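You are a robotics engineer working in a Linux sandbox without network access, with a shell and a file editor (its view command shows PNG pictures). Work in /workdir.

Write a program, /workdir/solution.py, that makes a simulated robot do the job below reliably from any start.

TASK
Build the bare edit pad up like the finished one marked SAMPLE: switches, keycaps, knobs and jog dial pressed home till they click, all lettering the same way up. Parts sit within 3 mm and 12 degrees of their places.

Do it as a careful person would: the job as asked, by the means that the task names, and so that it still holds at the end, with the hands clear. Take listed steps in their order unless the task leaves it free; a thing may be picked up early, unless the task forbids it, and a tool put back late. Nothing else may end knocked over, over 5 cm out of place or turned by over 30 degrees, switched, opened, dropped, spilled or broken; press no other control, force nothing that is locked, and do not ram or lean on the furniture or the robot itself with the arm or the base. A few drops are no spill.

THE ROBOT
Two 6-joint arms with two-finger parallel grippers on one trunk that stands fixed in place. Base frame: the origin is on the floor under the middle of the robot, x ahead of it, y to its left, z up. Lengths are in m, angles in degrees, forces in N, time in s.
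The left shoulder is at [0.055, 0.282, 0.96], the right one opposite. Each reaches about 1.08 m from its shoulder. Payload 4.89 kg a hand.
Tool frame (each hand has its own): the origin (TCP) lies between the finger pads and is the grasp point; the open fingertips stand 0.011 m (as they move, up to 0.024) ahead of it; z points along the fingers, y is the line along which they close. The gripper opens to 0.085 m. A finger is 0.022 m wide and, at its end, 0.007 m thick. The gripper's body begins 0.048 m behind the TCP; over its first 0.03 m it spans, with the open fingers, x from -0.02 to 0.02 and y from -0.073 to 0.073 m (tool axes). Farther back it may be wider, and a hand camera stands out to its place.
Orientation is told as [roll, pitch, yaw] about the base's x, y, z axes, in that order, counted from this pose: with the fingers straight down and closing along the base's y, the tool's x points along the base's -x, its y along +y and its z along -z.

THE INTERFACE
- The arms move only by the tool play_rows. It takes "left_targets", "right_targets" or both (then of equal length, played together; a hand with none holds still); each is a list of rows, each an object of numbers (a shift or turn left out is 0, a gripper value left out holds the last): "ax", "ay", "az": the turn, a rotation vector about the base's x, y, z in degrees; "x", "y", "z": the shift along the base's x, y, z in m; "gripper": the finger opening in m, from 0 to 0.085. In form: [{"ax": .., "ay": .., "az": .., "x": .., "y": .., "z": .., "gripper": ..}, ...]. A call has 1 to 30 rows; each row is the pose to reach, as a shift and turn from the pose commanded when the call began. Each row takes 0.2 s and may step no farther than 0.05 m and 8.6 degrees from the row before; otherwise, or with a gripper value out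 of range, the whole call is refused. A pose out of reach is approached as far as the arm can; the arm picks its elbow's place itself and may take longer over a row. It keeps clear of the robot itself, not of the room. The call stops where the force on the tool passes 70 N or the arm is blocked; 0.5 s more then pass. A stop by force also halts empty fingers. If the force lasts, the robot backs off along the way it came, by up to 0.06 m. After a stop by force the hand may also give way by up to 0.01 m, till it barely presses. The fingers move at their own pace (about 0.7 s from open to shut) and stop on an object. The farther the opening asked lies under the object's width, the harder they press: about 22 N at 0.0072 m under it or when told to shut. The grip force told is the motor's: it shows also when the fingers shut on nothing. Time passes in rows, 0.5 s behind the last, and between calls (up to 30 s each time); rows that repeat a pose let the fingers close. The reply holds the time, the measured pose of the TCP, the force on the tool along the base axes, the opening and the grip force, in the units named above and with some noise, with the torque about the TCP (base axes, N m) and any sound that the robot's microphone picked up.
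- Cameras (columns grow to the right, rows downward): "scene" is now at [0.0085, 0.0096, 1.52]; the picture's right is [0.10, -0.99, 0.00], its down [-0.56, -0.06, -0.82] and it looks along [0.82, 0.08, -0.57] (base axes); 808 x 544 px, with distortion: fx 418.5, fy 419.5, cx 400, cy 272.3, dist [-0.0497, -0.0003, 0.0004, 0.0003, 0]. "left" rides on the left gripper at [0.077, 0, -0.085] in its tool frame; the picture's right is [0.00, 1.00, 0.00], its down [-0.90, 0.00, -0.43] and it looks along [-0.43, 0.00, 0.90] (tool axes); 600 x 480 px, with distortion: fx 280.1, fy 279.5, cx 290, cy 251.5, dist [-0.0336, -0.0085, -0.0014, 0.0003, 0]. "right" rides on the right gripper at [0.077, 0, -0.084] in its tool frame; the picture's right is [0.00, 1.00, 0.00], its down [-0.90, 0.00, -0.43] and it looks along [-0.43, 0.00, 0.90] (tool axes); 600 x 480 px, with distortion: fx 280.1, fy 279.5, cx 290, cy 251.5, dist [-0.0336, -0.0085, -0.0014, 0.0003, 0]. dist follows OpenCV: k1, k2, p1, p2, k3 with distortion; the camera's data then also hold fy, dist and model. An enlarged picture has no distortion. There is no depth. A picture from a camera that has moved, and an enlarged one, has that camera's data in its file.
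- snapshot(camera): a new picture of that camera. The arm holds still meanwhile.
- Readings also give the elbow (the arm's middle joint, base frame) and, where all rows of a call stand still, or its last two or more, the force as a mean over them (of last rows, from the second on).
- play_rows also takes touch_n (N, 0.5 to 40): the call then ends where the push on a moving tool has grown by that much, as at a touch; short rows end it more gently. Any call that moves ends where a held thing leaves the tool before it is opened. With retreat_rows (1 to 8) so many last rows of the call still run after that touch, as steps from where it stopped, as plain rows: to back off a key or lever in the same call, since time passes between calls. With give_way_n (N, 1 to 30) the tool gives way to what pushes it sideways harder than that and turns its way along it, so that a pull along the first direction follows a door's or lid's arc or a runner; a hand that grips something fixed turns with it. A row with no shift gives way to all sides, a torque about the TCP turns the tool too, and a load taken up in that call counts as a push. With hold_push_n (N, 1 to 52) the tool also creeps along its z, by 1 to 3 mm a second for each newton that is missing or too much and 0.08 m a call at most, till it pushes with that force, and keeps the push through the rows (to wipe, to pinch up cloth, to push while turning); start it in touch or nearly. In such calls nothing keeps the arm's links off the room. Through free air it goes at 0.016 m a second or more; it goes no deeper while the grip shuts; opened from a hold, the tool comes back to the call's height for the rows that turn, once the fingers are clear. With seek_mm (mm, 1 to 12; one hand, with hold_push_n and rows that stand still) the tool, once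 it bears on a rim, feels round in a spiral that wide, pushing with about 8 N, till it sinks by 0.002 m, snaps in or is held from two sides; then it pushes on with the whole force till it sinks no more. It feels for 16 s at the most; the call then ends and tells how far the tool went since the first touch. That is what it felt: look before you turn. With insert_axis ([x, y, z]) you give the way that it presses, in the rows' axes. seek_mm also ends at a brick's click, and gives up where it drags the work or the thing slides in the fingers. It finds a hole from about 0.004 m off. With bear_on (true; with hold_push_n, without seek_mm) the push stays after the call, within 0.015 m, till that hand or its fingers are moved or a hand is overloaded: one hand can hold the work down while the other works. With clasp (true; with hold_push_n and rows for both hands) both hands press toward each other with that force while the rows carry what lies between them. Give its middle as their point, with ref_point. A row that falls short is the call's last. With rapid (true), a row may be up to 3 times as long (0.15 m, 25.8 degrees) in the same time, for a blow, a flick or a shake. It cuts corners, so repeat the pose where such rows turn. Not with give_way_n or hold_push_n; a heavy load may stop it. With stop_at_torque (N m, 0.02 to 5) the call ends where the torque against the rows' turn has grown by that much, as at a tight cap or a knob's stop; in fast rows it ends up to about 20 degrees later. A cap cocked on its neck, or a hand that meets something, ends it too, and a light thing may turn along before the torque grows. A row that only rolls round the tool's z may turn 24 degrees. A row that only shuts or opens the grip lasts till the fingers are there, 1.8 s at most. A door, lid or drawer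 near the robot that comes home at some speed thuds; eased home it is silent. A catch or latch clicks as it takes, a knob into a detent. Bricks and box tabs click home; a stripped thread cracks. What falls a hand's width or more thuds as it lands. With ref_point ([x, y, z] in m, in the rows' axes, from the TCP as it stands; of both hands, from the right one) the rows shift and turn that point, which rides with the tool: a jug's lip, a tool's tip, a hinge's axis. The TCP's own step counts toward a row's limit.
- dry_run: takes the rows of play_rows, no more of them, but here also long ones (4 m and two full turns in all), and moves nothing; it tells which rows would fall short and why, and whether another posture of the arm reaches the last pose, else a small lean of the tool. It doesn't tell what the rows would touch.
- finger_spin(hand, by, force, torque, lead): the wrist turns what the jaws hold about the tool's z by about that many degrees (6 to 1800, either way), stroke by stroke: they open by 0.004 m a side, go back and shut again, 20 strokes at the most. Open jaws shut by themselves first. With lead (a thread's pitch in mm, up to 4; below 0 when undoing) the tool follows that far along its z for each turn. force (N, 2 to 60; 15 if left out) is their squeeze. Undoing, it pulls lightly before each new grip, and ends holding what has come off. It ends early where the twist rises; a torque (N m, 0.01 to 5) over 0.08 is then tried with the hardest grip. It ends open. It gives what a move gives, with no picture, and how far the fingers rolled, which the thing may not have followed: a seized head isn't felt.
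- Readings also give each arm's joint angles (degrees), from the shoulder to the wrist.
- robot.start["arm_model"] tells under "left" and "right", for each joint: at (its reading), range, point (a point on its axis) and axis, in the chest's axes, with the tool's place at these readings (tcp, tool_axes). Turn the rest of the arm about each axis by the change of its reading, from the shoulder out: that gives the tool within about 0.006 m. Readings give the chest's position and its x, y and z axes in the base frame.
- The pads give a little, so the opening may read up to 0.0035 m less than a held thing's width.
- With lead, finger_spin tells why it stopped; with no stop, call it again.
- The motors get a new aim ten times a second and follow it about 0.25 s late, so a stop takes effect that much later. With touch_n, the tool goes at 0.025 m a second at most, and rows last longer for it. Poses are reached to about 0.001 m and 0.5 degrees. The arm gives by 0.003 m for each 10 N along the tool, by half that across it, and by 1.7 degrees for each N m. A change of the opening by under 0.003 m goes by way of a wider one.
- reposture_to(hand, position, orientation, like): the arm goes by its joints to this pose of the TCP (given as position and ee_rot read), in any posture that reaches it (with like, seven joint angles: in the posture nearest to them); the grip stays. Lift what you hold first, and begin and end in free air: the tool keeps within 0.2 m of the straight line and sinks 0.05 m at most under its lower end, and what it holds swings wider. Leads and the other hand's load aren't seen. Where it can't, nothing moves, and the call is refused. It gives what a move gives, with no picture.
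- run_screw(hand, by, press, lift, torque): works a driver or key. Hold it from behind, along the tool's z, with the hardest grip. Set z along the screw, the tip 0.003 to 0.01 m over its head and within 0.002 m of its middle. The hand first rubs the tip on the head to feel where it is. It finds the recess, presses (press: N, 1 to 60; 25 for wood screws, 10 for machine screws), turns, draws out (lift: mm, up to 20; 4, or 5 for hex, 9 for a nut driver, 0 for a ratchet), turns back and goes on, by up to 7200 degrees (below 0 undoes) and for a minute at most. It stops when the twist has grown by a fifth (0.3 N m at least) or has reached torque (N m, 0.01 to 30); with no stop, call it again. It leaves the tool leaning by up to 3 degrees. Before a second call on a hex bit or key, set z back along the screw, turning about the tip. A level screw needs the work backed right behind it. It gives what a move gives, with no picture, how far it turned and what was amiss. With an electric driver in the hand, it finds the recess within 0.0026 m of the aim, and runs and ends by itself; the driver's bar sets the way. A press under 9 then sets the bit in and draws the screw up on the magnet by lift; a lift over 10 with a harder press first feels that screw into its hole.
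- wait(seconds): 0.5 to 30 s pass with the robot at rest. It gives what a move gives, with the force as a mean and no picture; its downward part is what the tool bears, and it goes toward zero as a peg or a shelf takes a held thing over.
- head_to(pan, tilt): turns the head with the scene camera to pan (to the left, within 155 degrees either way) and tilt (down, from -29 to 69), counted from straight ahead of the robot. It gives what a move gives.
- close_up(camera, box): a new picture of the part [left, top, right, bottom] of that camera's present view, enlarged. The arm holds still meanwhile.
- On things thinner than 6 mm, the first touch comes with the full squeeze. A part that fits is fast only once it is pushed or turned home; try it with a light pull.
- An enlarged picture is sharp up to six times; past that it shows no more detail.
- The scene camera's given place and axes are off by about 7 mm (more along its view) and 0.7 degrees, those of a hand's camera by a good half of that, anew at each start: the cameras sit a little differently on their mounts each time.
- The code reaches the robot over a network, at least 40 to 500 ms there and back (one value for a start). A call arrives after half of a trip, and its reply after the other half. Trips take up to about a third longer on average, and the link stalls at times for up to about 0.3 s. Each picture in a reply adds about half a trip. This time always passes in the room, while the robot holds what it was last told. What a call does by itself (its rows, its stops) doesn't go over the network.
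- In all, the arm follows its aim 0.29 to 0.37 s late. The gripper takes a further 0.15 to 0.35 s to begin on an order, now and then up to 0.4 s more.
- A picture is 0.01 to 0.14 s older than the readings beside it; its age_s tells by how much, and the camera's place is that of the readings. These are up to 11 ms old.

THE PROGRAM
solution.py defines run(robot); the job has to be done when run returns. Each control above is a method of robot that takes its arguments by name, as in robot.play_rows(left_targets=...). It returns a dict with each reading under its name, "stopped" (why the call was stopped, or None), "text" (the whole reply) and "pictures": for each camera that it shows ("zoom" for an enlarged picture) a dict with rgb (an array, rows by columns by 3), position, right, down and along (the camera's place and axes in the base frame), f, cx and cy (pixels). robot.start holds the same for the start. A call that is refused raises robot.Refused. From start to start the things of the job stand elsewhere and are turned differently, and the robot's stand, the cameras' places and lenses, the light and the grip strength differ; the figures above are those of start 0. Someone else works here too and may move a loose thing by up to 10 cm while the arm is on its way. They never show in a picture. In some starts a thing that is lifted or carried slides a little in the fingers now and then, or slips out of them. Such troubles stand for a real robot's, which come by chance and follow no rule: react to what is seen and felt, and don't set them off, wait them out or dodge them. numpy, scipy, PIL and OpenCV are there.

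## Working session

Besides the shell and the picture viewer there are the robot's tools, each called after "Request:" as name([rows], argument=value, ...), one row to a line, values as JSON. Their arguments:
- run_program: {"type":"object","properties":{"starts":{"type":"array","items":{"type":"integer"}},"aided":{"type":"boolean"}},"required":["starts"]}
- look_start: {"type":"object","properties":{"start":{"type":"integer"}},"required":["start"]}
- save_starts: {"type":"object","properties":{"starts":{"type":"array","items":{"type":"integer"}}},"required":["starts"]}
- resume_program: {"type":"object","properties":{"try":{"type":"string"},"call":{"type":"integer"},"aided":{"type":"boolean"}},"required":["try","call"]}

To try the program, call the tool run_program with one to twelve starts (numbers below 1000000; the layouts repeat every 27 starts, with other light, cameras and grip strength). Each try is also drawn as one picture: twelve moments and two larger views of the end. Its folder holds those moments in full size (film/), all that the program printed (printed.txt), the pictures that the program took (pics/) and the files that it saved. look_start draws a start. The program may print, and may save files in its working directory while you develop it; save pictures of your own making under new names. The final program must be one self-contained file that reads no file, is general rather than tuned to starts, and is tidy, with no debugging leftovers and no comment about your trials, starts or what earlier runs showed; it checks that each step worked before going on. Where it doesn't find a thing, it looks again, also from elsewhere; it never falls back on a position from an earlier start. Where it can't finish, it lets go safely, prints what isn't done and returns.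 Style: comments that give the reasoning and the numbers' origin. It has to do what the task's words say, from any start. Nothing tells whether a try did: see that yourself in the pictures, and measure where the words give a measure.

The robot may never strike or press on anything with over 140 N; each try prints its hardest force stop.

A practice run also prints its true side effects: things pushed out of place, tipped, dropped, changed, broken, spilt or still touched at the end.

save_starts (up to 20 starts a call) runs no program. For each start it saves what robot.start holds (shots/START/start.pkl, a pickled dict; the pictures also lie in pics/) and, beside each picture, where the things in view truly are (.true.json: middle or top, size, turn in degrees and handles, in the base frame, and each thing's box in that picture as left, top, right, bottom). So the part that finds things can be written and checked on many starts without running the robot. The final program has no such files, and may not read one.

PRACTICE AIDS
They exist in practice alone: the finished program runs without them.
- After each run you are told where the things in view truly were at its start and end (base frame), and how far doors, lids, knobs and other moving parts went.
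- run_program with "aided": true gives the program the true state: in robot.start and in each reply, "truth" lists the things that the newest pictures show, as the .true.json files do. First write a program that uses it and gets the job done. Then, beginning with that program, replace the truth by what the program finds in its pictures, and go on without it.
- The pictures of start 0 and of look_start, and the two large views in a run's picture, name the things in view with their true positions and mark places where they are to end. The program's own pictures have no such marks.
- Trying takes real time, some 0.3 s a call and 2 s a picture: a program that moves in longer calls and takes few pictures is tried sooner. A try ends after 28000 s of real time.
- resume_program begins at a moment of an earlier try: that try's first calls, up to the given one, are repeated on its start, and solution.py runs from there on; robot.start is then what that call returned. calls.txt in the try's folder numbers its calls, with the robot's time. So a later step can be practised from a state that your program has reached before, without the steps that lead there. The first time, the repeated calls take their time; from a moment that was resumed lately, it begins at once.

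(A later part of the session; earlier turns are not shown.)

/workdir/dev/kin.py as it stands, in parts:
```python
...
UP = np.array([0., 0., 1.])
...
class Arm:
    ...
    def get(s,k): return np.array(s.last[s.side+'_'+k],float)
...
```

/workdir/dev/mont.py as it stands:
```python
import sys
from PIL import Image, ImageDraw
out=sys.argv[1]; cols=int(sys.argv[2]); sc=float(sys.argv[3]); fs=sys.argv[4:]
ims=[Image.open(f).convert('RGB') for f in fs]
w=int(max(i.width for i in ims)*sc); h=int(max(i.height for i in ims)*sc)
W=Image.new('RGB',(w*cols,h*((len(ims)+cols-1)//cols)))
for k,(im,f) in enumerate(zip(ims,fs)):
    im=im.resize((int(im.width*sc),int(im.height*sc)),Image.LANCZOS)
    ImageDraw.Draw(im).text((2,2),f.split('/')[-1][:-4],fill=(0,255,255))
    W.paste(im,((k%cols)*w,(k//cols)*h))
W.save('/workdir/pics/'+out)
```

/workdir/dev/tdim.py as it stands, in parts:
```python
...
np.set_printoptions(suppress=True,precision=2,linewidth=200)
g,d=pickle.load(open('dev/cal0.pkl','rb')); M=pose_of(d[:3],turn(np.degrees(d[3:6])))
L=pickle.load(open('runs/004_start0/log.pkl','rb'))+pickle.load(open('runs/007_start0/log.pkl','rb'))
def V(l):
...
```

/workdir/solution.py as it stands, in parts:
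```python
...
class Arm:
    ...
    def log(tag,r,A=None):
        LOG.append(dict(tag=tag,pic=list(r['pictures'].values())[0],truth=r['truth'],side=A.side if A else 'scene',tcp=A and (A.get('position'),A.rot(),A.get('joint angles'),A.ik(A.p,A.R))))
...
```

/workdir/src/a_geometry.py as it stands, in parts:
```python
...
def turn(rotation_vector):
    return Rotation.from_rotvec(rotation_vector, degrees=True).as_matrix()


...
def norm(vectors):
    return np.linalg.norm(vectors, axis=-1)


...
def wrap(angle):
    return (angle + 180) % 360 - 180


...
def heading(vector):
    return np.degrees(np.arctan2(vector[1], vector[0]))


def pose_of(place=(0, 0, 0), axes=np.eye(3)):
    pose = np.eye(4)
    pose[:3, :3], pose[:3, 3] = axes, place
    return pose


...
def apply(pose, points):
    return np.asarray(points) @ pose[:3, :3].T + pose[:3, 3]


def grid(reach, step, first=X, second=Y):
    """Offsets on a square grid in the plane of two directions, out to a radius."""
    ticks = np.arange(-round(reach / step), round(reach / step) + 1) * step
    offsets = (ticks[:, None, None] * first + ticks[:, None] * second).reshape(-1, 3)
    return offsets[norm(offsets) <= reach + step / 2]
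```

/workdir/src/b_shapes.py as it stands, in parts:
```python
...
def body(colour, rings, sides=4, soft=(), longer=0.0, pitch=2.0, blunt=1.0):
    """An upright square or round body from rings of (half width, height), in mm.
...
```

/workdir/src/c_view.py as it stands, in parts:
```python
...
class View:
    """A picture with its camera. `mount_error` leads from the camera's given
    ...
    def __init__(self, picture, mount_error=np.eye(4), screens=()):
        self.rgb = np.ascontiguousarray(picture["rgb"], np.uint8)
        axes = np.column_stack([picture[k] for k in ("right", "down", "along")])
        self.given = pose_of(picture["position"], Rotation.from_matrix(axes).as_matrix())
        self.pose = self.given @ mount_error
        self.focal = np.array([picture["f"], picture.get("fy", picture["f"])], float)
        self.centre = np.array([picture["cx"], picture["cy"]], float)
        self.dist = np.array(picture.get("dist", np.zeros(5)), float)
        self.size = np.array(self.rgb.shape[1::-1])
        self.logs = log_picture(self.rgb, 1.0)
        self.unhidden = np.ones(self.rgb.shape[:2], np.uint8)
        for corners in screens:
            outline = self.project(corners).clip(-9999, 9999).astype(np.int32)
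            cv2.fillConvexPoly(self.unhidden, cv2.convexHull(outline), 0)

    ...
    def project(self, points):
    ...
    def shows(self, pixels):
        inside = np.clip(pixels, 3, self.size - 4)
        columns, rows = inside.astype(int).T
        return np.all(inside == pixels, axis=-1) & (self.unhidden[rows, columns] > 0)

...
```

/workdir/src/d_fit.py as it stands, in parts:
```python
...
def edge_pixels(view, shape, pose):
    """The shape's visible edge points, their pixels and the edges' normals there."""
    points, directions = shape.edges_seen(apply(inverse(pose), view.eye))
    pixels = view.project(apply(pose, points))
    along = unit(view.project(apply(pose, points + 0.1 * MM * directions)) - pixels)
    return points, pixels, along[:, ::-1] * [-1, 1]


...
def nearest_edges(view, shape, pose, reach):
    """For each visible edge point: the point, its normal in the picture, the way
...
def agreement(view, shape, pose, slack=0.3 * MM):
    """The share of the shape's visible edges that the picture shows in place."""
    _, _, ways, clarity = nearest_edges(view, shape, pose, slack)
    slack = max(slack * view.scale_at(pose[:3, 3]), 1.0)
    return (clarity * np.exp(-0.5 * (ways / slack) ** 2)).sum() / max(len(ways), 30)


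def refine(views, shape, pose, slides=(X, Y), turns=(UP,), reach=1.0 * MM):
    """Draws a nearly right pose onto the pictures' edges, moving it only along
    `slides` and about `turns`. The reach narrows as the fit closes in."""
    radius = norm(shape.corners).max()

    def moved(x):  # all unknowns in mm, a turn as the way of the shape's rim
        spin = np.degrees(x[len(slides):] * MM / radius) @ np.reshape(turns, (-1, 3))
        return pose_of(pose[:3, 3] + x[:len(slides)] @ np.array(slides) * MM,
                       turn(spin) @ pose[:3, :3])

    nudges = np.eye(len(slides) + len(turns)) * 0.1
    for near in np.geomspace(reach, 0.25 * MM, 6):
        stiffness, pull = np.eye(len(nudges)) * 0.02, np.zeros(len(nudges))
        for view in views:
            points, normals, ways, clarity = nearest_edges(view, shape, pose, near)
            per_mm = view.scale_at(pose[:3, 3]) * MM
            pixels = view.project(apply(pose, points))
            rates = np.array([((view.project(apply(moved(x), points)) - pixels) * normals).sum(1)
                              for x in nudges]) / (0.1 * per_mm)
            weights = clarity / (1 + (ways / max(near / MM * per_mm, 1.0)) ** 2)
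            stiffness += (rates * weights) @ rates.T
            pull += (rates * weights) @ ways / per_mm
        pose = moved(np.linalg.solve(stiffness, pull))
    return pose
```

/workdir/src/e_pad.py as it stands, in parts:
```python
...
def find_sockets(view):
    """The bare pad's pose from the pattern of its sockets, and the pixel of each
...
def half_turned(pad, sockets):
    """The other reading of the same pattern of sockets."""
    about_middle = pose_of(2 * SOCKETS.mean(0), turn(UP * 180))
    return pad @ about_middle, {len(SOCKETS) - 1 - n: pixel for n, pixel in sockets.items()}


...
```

```bash
cd /workdir && ls runs/009_start52/pics/*.png runs/008_start29/pics/*.png | head -60; python dev/mont.py a.png 3 0.8 runs/008_start29/pics/00[1-6]*.png
```

```text
runs/008_start29/pics/000_left.png
runs/008_start29/pics/000_right.png
runs/008_start29/pics/000_scene.png
runs/008_start29/pics/005_scene.png
runs/008_start29/pics/006_zoom.png
runs/008_start29/pics/007_zoom.png
runs/008_start29/pics/008_zoom.png
runs/008_start29/pics/009_zoom.png
runs/008_start29/pics/012_zoom.png
runs/008_start29/pics/014_zoom.png
runs/008_start29/pics/017_zoom.png
runs/008_start29/pics/019_zoom.png
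runs/008_start29/pics/022_right.png
runs/008_start29/pics/024_right.png
runs/008_start29/pics/026_right.png
runs/008_start29/pics/030_zoom.png
runs/008_start29/pics/033_zoom.png
runs/008_start29/pics/035_zoom.png
runs/008_start29/pics/038_zoom.png
runs/008_start29/pics/040_left.png
runs/008_start29/pics/043_left.png
runs/008_start29/pics/045_left.png
runs/009_start52/pics/000_left.png
runs/009_start52/pics/000_right.png
runs/009_start52/pics/000_scene.png
runs/009_start52/pics/005_scene.png
runs/009_start52/pics/006_zoom.png
runs/009_start52/pics/007_zoom.png
runs/009_start52/pics/008_zoom.png
runs/009_start52/pics/009_zoom.png
runs/009_start52/pics/011_zoom.png
runs/009_start52/pics/014_zoom.png
runs/009_start52/pics/016_zoom.png
runs/009_start52/pics/019_zoom.png
runs/009_start52/pics/021_right.png
runs/009_start52/pics/024_right.png
runs/009_start52/pics/026_right.png
runs/009_start52/pics/030_zoom.png
runs/009_start52/pics/032_zoom.png
runs/009_start52/pics/035_zoom.png
runs/009_start52/pics/037_zoom.png
runs/009_start52/pics/040_left.png
runs/009_start52/pics/042_left.png
runs/009_start52/pics/044_left.png
runs/009_start52/pics/049_scene.png
runs/009_start52/pics/051_zoom.png
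runs/009_start52/pics/053_zoom.png
runs/009_start52/pics/055_zoom.png
```

View /workdir/pics/a.png

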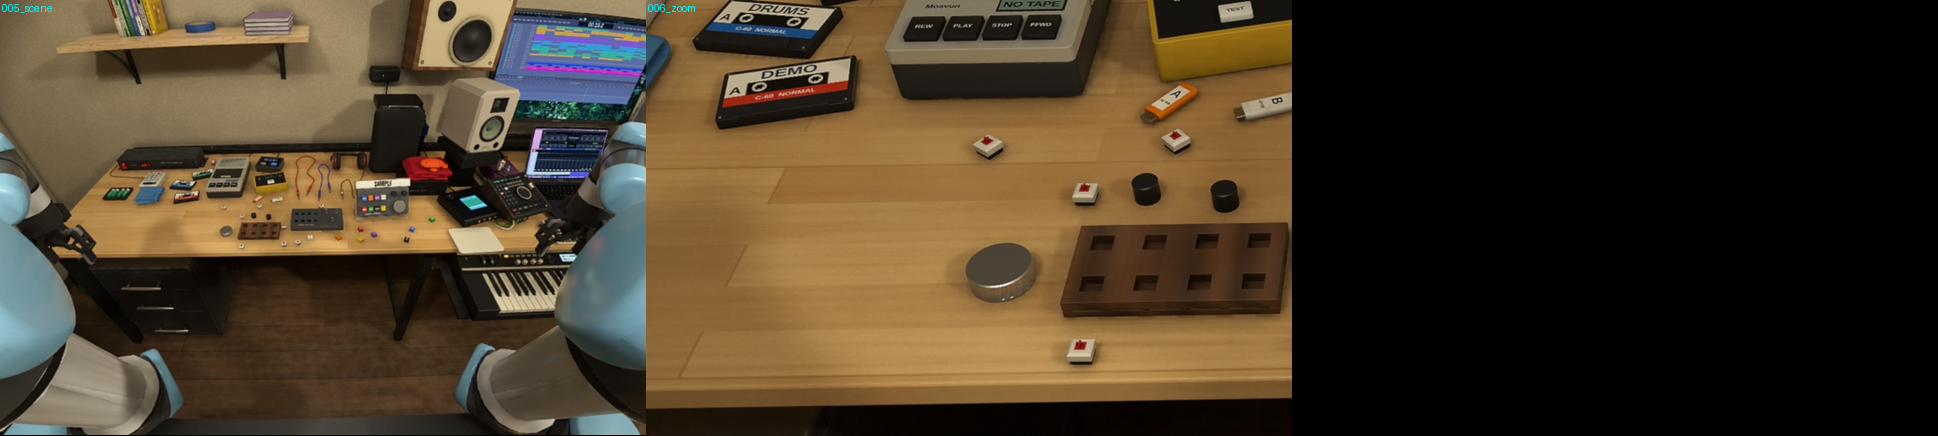

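```bash
cd /workdir && python dev/mont.py a.png 3 0.75 runs/008_start29/pics/00[789]*.png runs/008_start29/pics/02[246]*.png runs/008_start29/pics/04[035]*.png
```

```text
(no output)
```

View /workdir/pics/a.png

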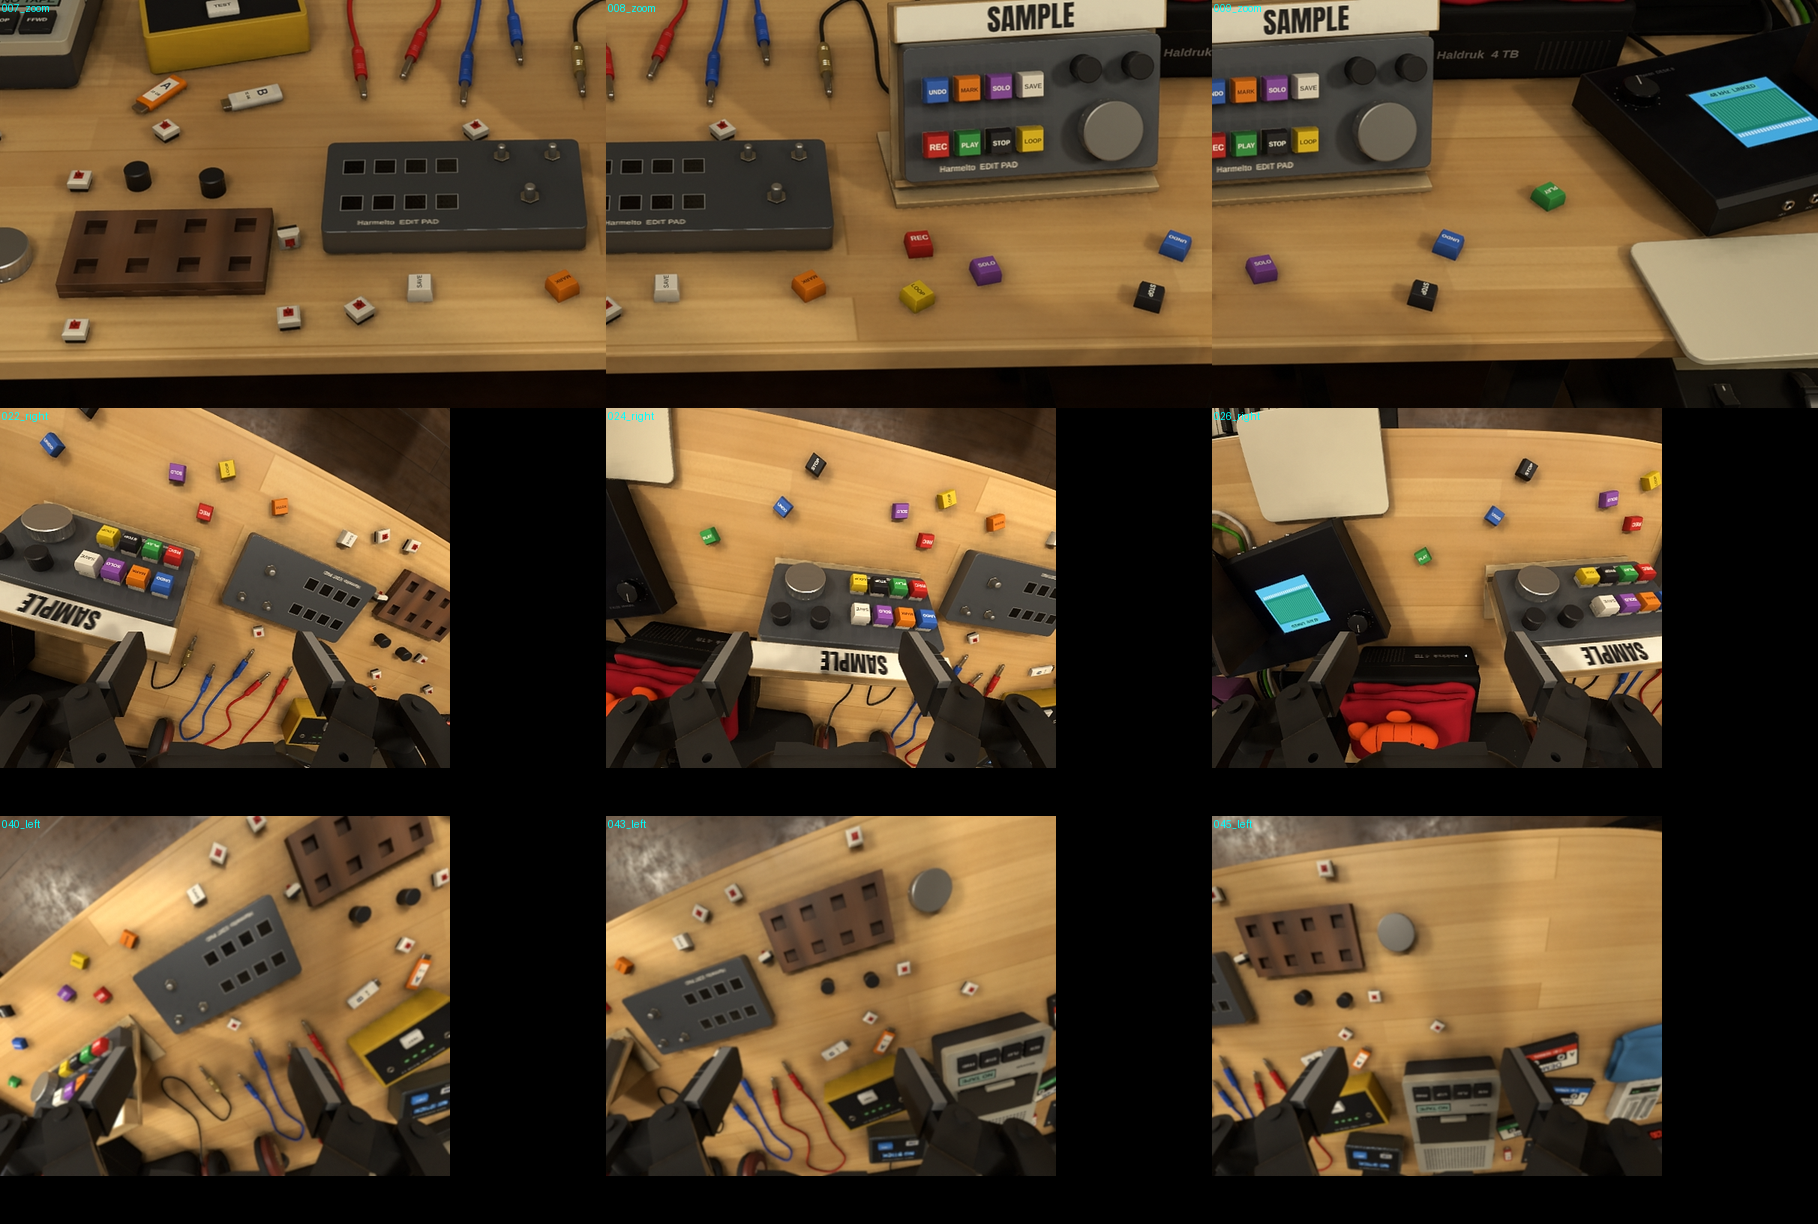

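```bash
cd /workdir && cat > dev/tcls.py <<'EOF'
import glob,pickle,time,sys
for f in ('a_geometry','b_shapes','c_view','d_fit','e_pad'): exec(open(f'src/{f}.py').read())
np.set_printoptions(suppress=True,precision=2,linewidth=200)
CAL=pickle.load(open('dev/cal.pkl','rb'))
T={"wood": (0.0, -0.03,-.1), "white": (-0.15, -0.37,.15), "grey":(-.22,-.45,-.65),"black": (-0.22, -0.45,-1.5),"brown":(.15,-.3,-.9),
         "red": (0.9, -0.3,-.7), "orange": (0.35, 0.75,-.3), "yellow": (-0.08, 0.85,-.3),
         "green": (-1.0, 0.2,-.5), "blue": (-0.7, -1.02,-.3), "purple": (0.23, -1.1,-.3)}
PAL=np.array([(200,160,110),(255,255,255),(128,128,128),(0,0,0),(90,40,20),(255,0,0),(255,128,0),(255,255,0),(0,200,0),(0,0,255),(160,0,255)],np.uint8)
def feats(rgb):
    l=np.log(cv2.GaussianBlur(rgb.astype(np.float32),(0,0),.8)+8); return np.dstack([l[...,:2]-l[...,1:],l.mean(-1)])
rows=[]
for f in sorted(glob.glob('runs/00[89]*/log.pkl'))[int(sys.argv[1])::3]:
    L=pickle.load(open(f,'rb')); pad=CAL[f,'pad']; row=[]
    for side,tag,k in (('scene','sz',1),('left','wide',1),('right','wide',1)):
        vs=[View(l['pic'],CAL.get((f,side),np.eye(4))) for l in L if l['tag']==tag and l['side']==side]
        ring=apply(pad,[p for p in grid(.16,.005) if (abs(p[0])>.105 or abs(p[1])>.06) and abs(p[1])<.12])-UP*.0244
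        s=[]
        for v in vs:
            px=v.project(ring); ok=v.shows(px)&((px[:,1]<300)|(side=='scene')); s.append(feats(v.rgb)[tuple(px[ok].astype(int).T[::-1])])
        wood=np.median(np.vstack(s),0); print(f[5:16],side,wood)
        v=vs[k]; F=feats(v.rgb)-wood
        c=np.argmin([norm((F-t)*[1,1,.35]) for t in T.values()],0)
        im=np.hstack([v.rgb,PAL[c]]) if side=='left' else PAL[c]
        if side!='scene': im=im[:380]
        row.append(cv2.resize(im,(int(im.shape[1]*300/im.shape[0]),300),interpolation=cv2.INTER_AREA))
    rows.append(np.hstack(row))
cv2.imwrite('pics/a.png',np.vstack(rows)[...,::-1])
EOF
python dev/tcls.py 0
```

```text
008_start29 scene [0.26 0.51 4.62]
008_start29 left [0.26 0.49 4.87]
008_start29 right [0.28 0.51 4.92]
009_start27 scene [0.29 0.53 4.68]
009_start27 left [0.3  0.51 4.71]
009_start27 right [0.26 0.5  4.93]
009_start41 scene [0.39 0.58 4.67]
009_start41 left [0.26 0.5  4.86]
009_start41 right [0.27 0.52 4.99]
009_start47 scene [0.28 0.52 4.93]
009_start47 left [0.22 0.47 4.99]
009_start47 right [0.25 0.46 5.06]
```

View /workdir/pics/a.png

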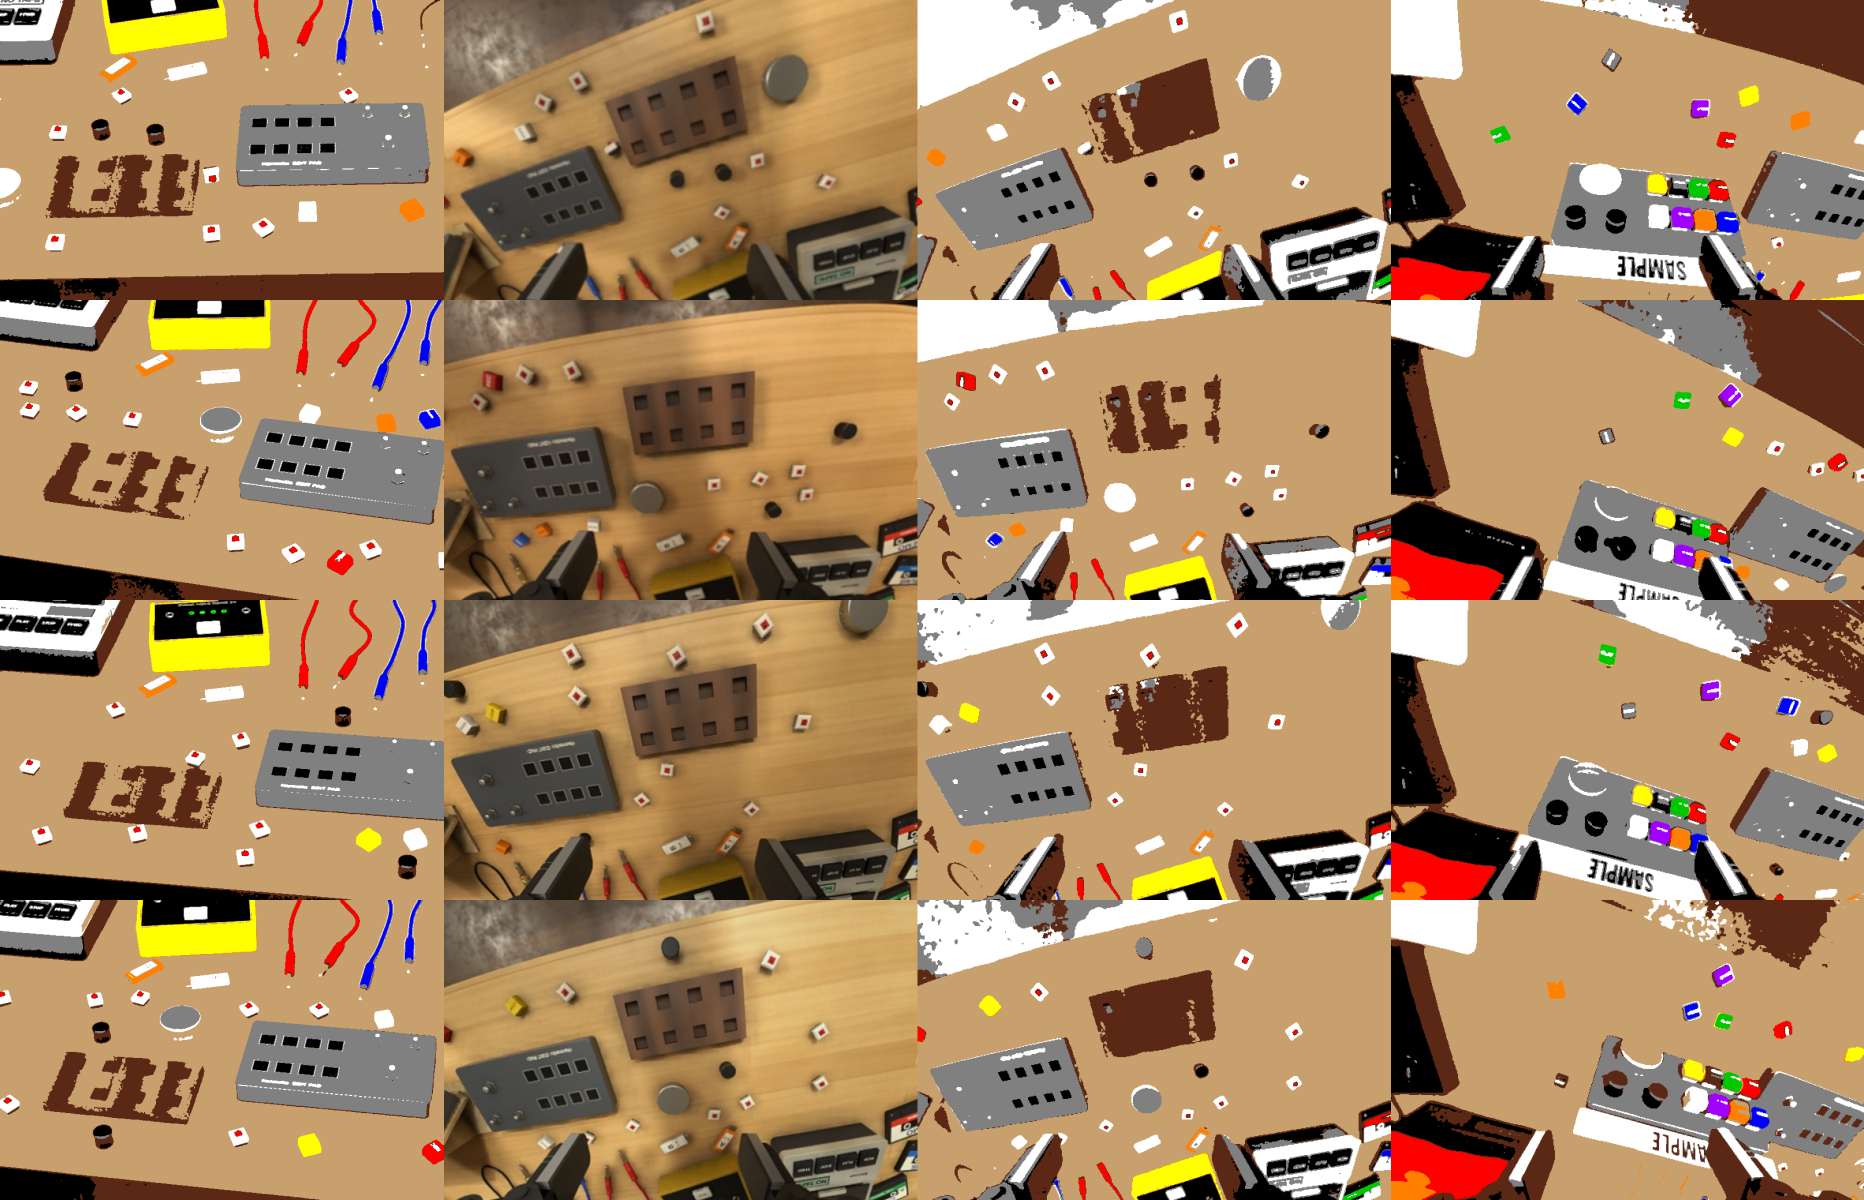

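```bash
cd /workdir && cat > dev/tcls2.py <<'EOF'
import glob,pickle,time,sys
for f in ('a_geometry','b_shapes','c_view','d_fit','e_pad'): exec(open(f'src/{f}.py').read())
CAL=pickle.load(open('dev/cal.pkl','rb'))
def feats(rgb):
    l=np.log(cv2.GaussianBlur(rgb.astype(np.float32),(0,0),1.0)+8); return np.dstack([l[...,:2]-l[...,1:],l.mean(-1)])
rows=[]
for f in sorted(glob.glob('runs/00[89]*/log.pkl'))[int(sys.argv[1])::4]:
    L=pickle.load(open(f,'rb')); pad=CAL[f,'pad']; row=[]
    for side,tag,k in (('scene','sz',1),('left','wide',0))[int(sys.argv[2]):][:1]:
        vs=[View(l['pic'],CAL.get((f,side),np.eye(4))) for l in L if l['tag']==tag and l['side']==side]
        ring=apply(pad,[p for p in grid(.16,.005) if (abs(p[0])>.105 or abs(p[1])>.06) and abs(p[1])<.12])-UP*.0244
        s=[]
        for v in vs:
            px=v.project(ring); ok=v.shows(px)&((px[:,1]<300)|(side=='scene')); s.append(feats(v.rgb)[tuple(px[ok].astype(int).T[::-1])])
        wood=np.median(np.vstack(s),0)
        v=vs[k]; F=feats(v.rgb)-wood
        cm=lambda a,r: cv2.applyColorMap(np.clip(128+a*128/r,0,255).astype(np.uint8),cv2.COLORMAP_JET)[...,::-1]
        im=np.hstack([v.rgb,cm(F[...,0]-.45*F[...,1],.25),cm(F[...,1],.5),cm(F[...,2],1.5)])
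        if side!='scene': im=im[:400]
        row.append(cv2.resize(im,(1900,int(im.shape[0]*1900/im.shape[1])),interpolation=cv2.INTER_AREA))
    rows.append(np.hstack(row))
cv2.imwrite('pics/a.png',np.vstack(rows)[...,::-1])
EOF
python dev/tcls2.py 1 1; mv pics/a.png pics/b.png; python dev/tcls2.py 1 0; python -c "
import cv2,numpy as np
cv2.imwrite('pics/a.png',np.vstack([cv2.imread('pics/b.png'),cv2.imread('pics/a.png')[:320]]))"
```

```text
(no output)
```

View /workdir/pics/a.png

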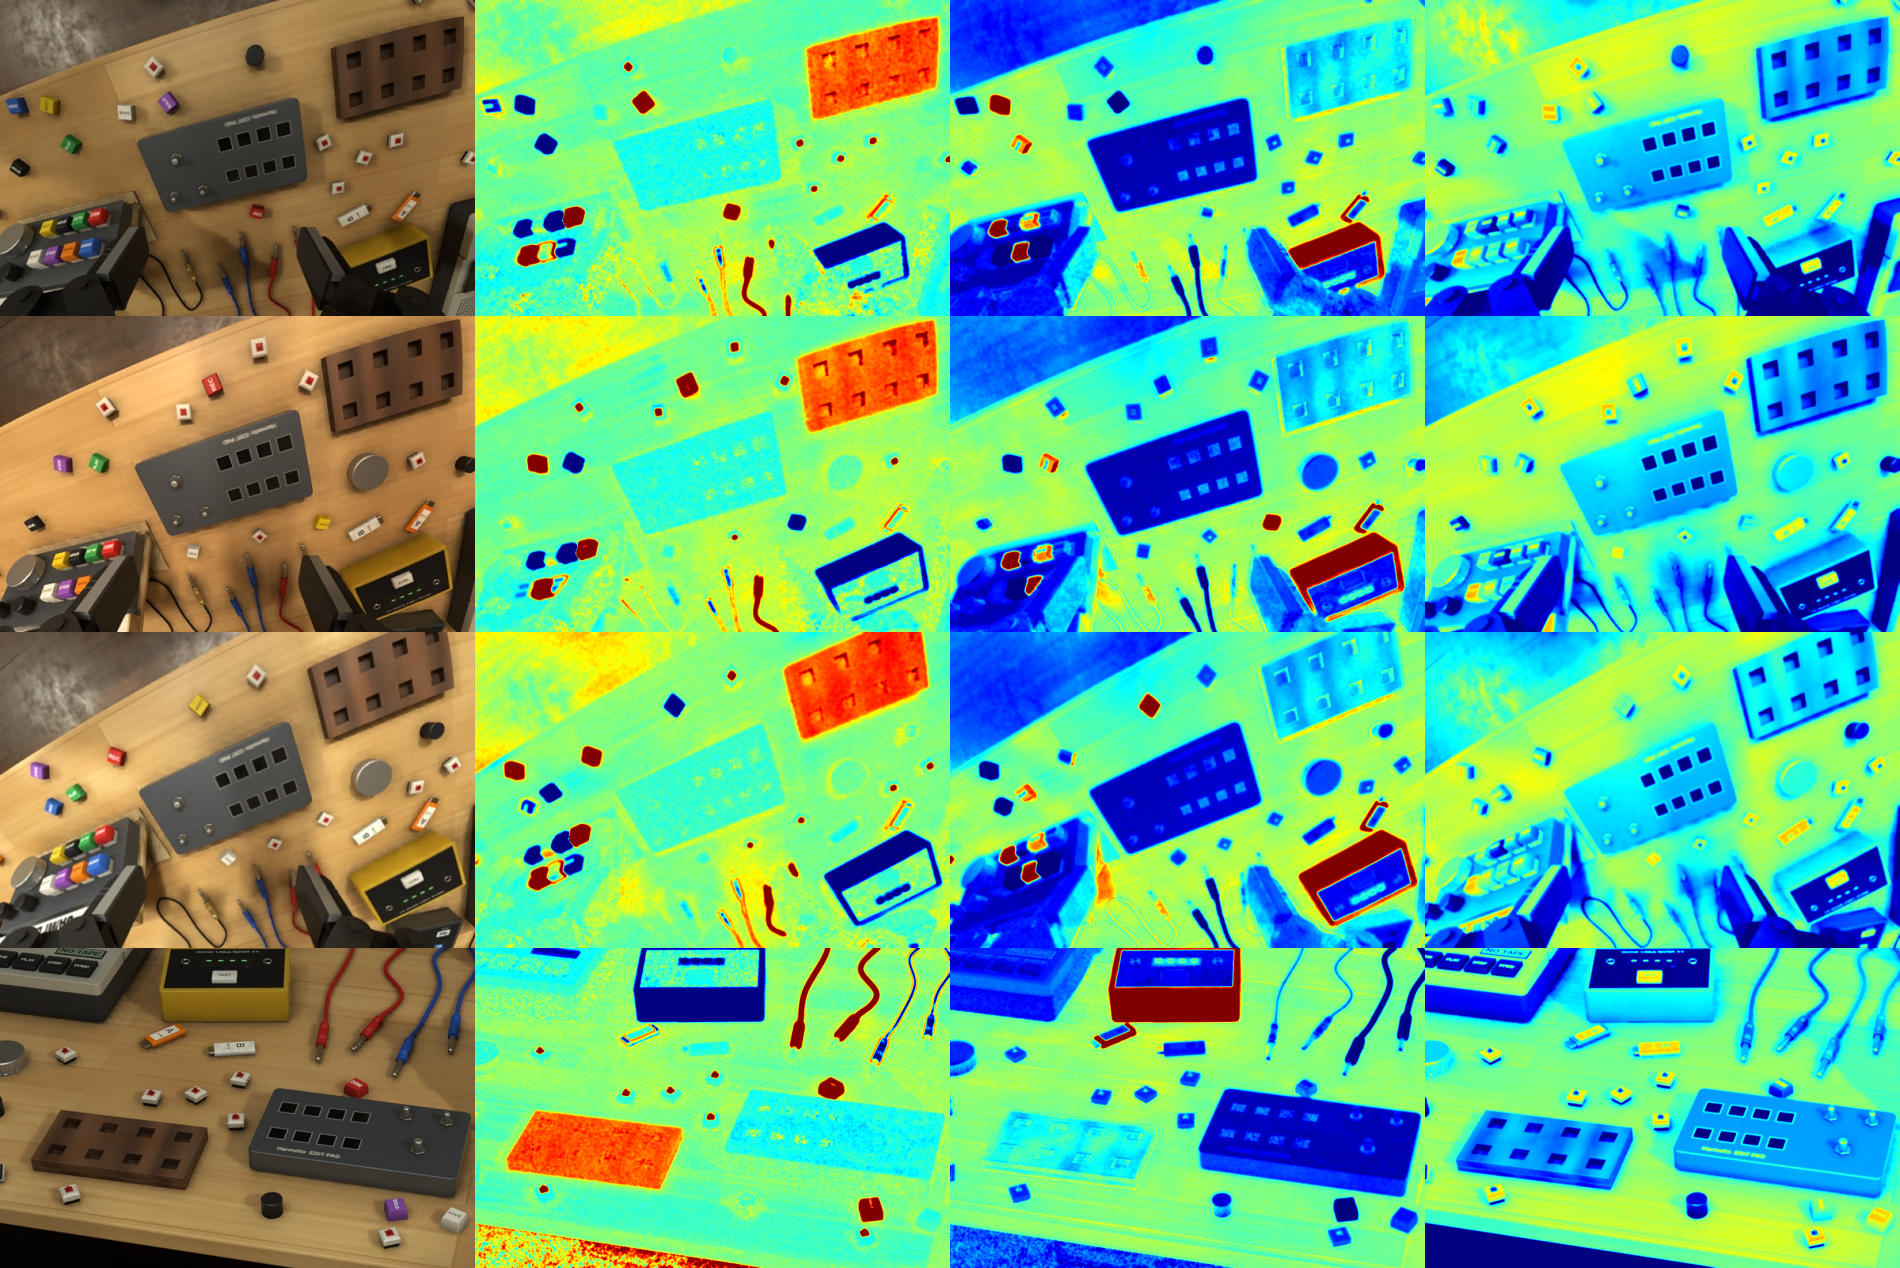

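```bash
cd /workdir && cat > dev/tpad.py <<'EOF'
import glob,pickle,time
for f in ('a_geometry','b_shapes','c_view','d_fit','e_pad'): exec(open(f'src/{f}.py').read())
np.set_printoptions(suppress=True,precision=2,linewidth=200)
SOCKETS=np.array([[-74+23*i,y,0] for y in (20,-20) for i in range(4)])*MM
g,d=pickle.load(open('dev/cal0.pkl','rb')); M=pose_of(d[:3],turn(np.degrees(d[3:6])))
L=pickle.load(open('runs/004_start0/log.pkl','rb'))
print([l['tag'] for l in L])
def V(l):
    p=dict(l['pic']); p['position']=p['position']-np.array([.17,.65,-.53])*MM; return View(p,M)
vs=[V(l) for l in L if l['tag'] in('pad','keys','shafts')]
pad=find_sockets([V(l) for l in L if l['tag']=='keys'][0])
if abs(wrap(heading(pad[0][:3,0])+90))>90: pad=half_turned(*pad)
pad=pad[0]
S=body('black',[(7.5,0)],pitch=4)
from functools import reduce
socks=reduce(lambda a,b:a+b,[S.at(s) for s in SOCKETS])
pad=refine(vs,socks,pad,slides=(X,Y,UP)); print(pad[:3,3]/MM)
def mk(q):
    return (body('black',[(q[0],-24.4),(q[0],q[1]),(q[2],0)],longer=q[3],pitch=6,blunt=8,soft=[0]).at(X*q[4]*MM)
      +body('white',[(q[5],4),(q[5],q[6])],ROUND,soft=[0]).at(np.array([q[7],q[8],0])*MM)+body('white',[(q[5],4),(q[5],q[6])],ROUND,soft=[0]).at(np.array([q[9],q[8],0])*MM)
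      +body('white',[(q[10],4),(q[10],q[11])],ROUND,soft=[0]).at(np.array([q[12],q[13],0])*MM))
q=np.array([50,-1,49,45,0,3,11.5,36,28,74,4,11.5,55,-16.])
for it in range(6):
    sh=mk(q);A=[];b=[]
    for v in vs:
        pts,n,w,c=nearest_edges(v,sh,pad,(.6 if it<2 else .3)*MM); u=v.project(apply(pad,pts)); J=[]
        if not len(pts): continue
        for e in np.eye(len(q))*1e-3:
            E=mk(q+e).edges
            J.append(((v.project(apply(pad,E[cKDTree(E[:,:3]).query(pts)[1],:3]))-u)*n).sum(1)/1e-3)
        wt=np.sqrt(c/(1+(w/2)**2)); A.append(np.array(J).T*wt[:,None]); b.append(w*wt)
    q=q+np.linalg.lstsq(np.vstack(A+[np.eye(len(q))*3]),np.concatenate(b+[np.zeros(len(q))]),rcond=None)[0]
print(q,[round(agreement(v,mk(q),pad),2) for v in vs])
def draw(v,shape,pose):
    im=cv2.resize(v.rgb,None,fx=1.5,fy=1.5,interpolation=cv2.INTER_CUBIC)
    for u in edge_pixels(v,shape,pose)[1]: cv2.circle(im,tuple(((u+.5)*1.5-.5).round().astype(int)),1,(0,255,0),-1)
    return im
cv2.imwrite('pics/a.png',np.hstack([draw(V(l),mk(q)+socks,pad) for l in L if l['tag']=='shafts'][:2])[...,::-1])
EOF
python dev/tpad.py
```

```text
['pad', 'keys', 'shafts', 'pad', 'keys', 'shafts', 'pad', 'keys', 'shafts', 'pad', 'keys', 'shafts', 'pad', 'keys', 'shafts', 'pad', 'keys', 'shafts', 'pad', 'keys', 'shafts', 'pad', 'keys', 'shafts', 'switch', 'switch', 'switch', 'switch', 'cap', 'cap', 'cap', 'cap']Traceback (most recent call last):
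  File "/workdir/dev/tpad.py", line 17, in <module>
    pad=refine(vs,socks,pad,slides=(X,Y,UP)); print(pad[:3,3]/MM)
  File "<string>", line 81, in refine
  File "<string>", line 24, in corners
    return _nx.concatenate(arrs, 0, dtype=dtype, casting=casting)
           ~~~~~~~~~~~~~~~^^^^^^^^^^^^^^^^^^^^^^^^^^^^^^^^^^^^^^^
ValueError: need at least one array to concatenate
```

View /workdir/pics/a.png

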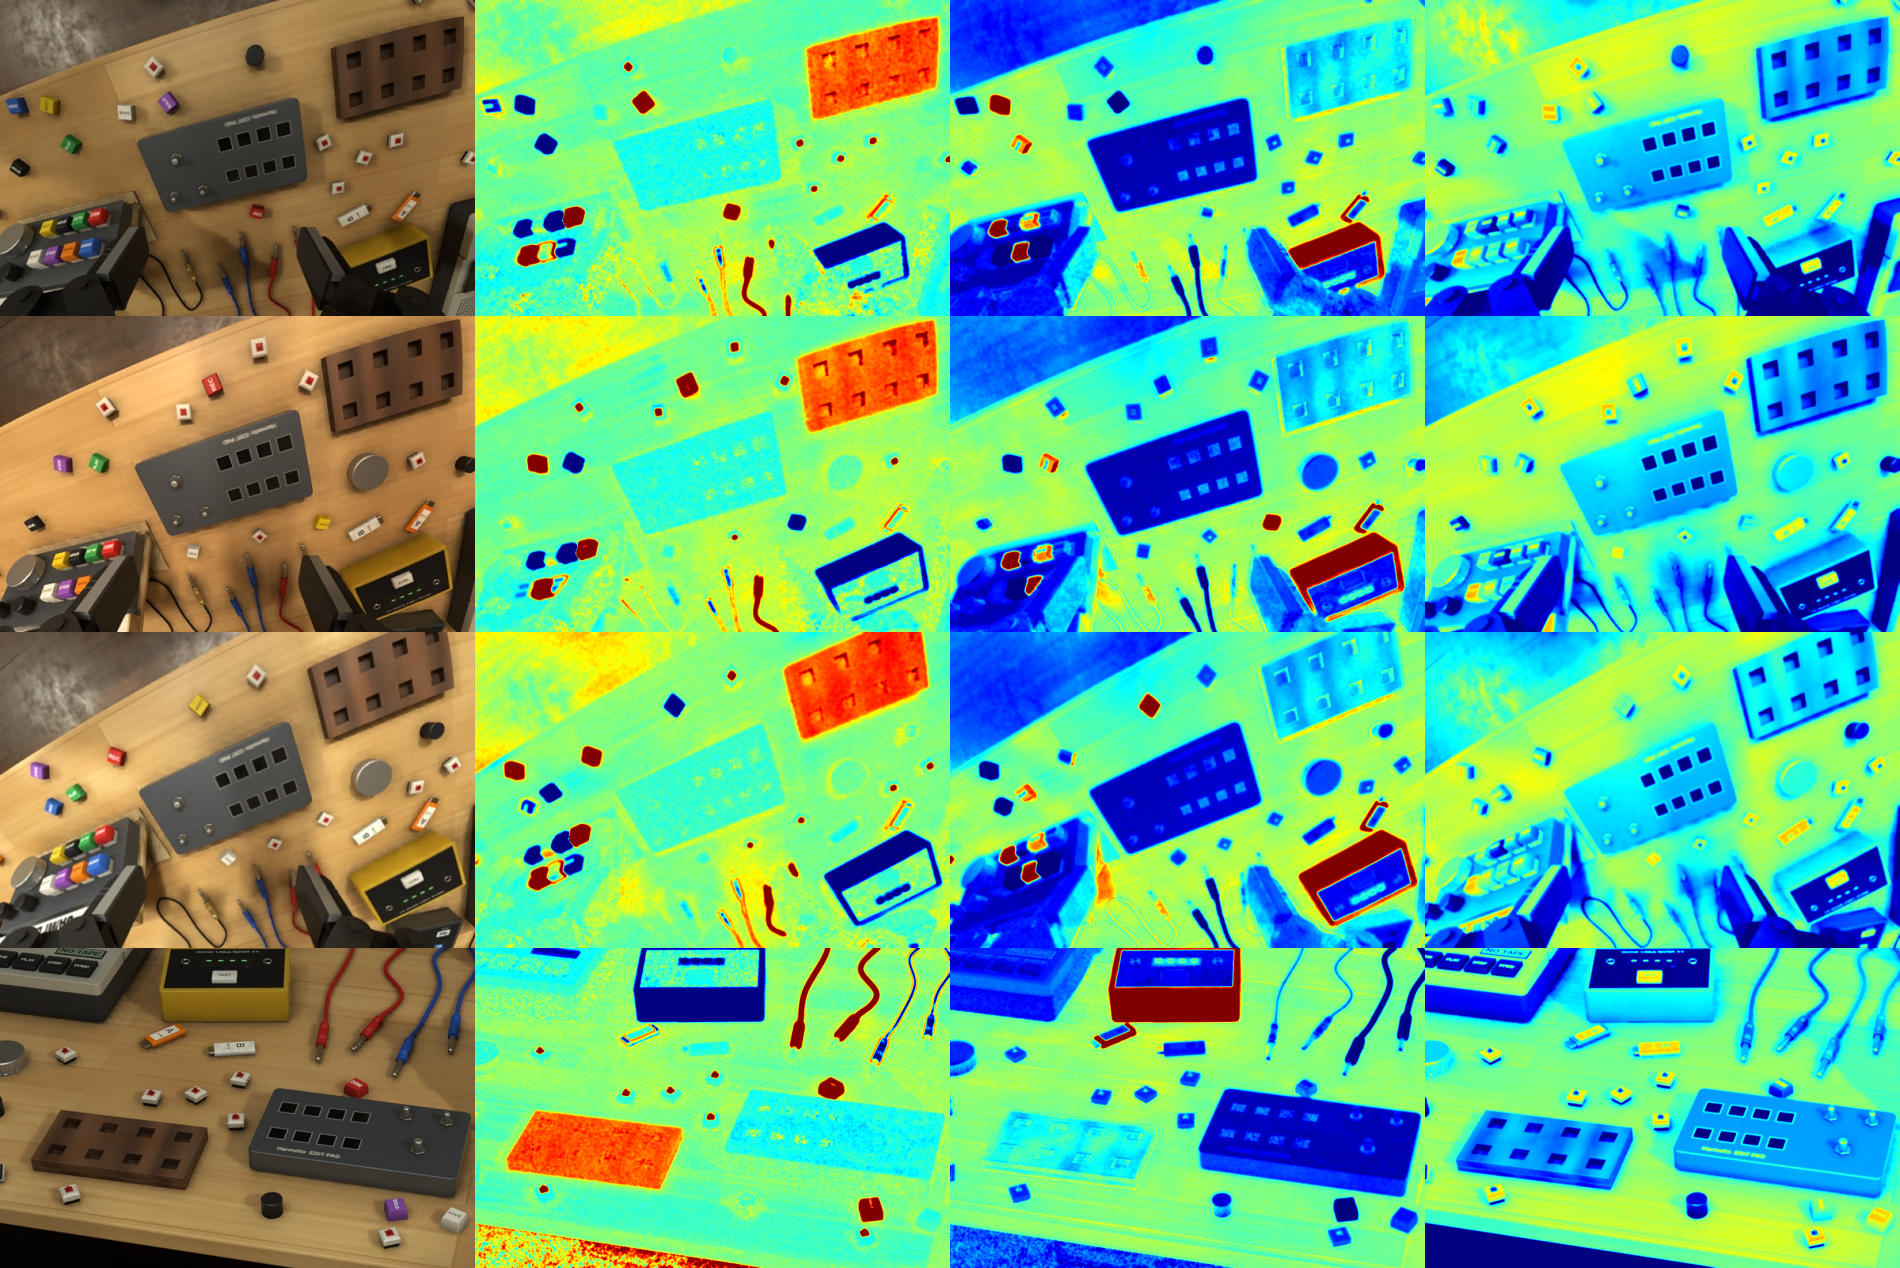

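```bash
cd /workdir && sed -i 's/radius = norm(shape.corners).max()/radius = norm(shape.edges[:, :3]).max()/' src/d_fit.py && python dev/tpad.py
```

```text
['pad', 'keys', 'shafts', 'pad', 'keys', 'shafts', 'pad', 'keys', 'shafts', 'pad', 'keys', 'shafts', 'pad', 'keys', 'shafts', 'pad', 'keys', 'shafts', 'pad', 'keys', 'shafts', 'pad', 'keys', 'shafts', 'switch', 'switch', 'switch', 'switch', 'cap', 'cap', 'cap', 'cap']
[795.16 149.78 804.48]
[ 49.86  -0.9   49.31  44.84  -0.03   2.77  11.29  35.83  28.77  73.79   3.7   10.82  54.91 -16.63] [np.float64(0.85), np.float64(0.92), np.float64(0.89), np.float64(0.85), np.float64(0.85), np.float64(0.83), np.float64(0.82), np.float64(0.88), np.float64(0.79), np.float64(0.77), np.float64(0.93), np.float64(0.77), np.float64(0.79), np.float64(0.86), np.float64(0.74), np.float64(0.83), np.float64(0.89), np.float64(0.87), np.float64(0.73), np.float64(0.79), np.float64(0.78), np.float64(0.85), np.float64(0.81), np.float64(0.85)]
```

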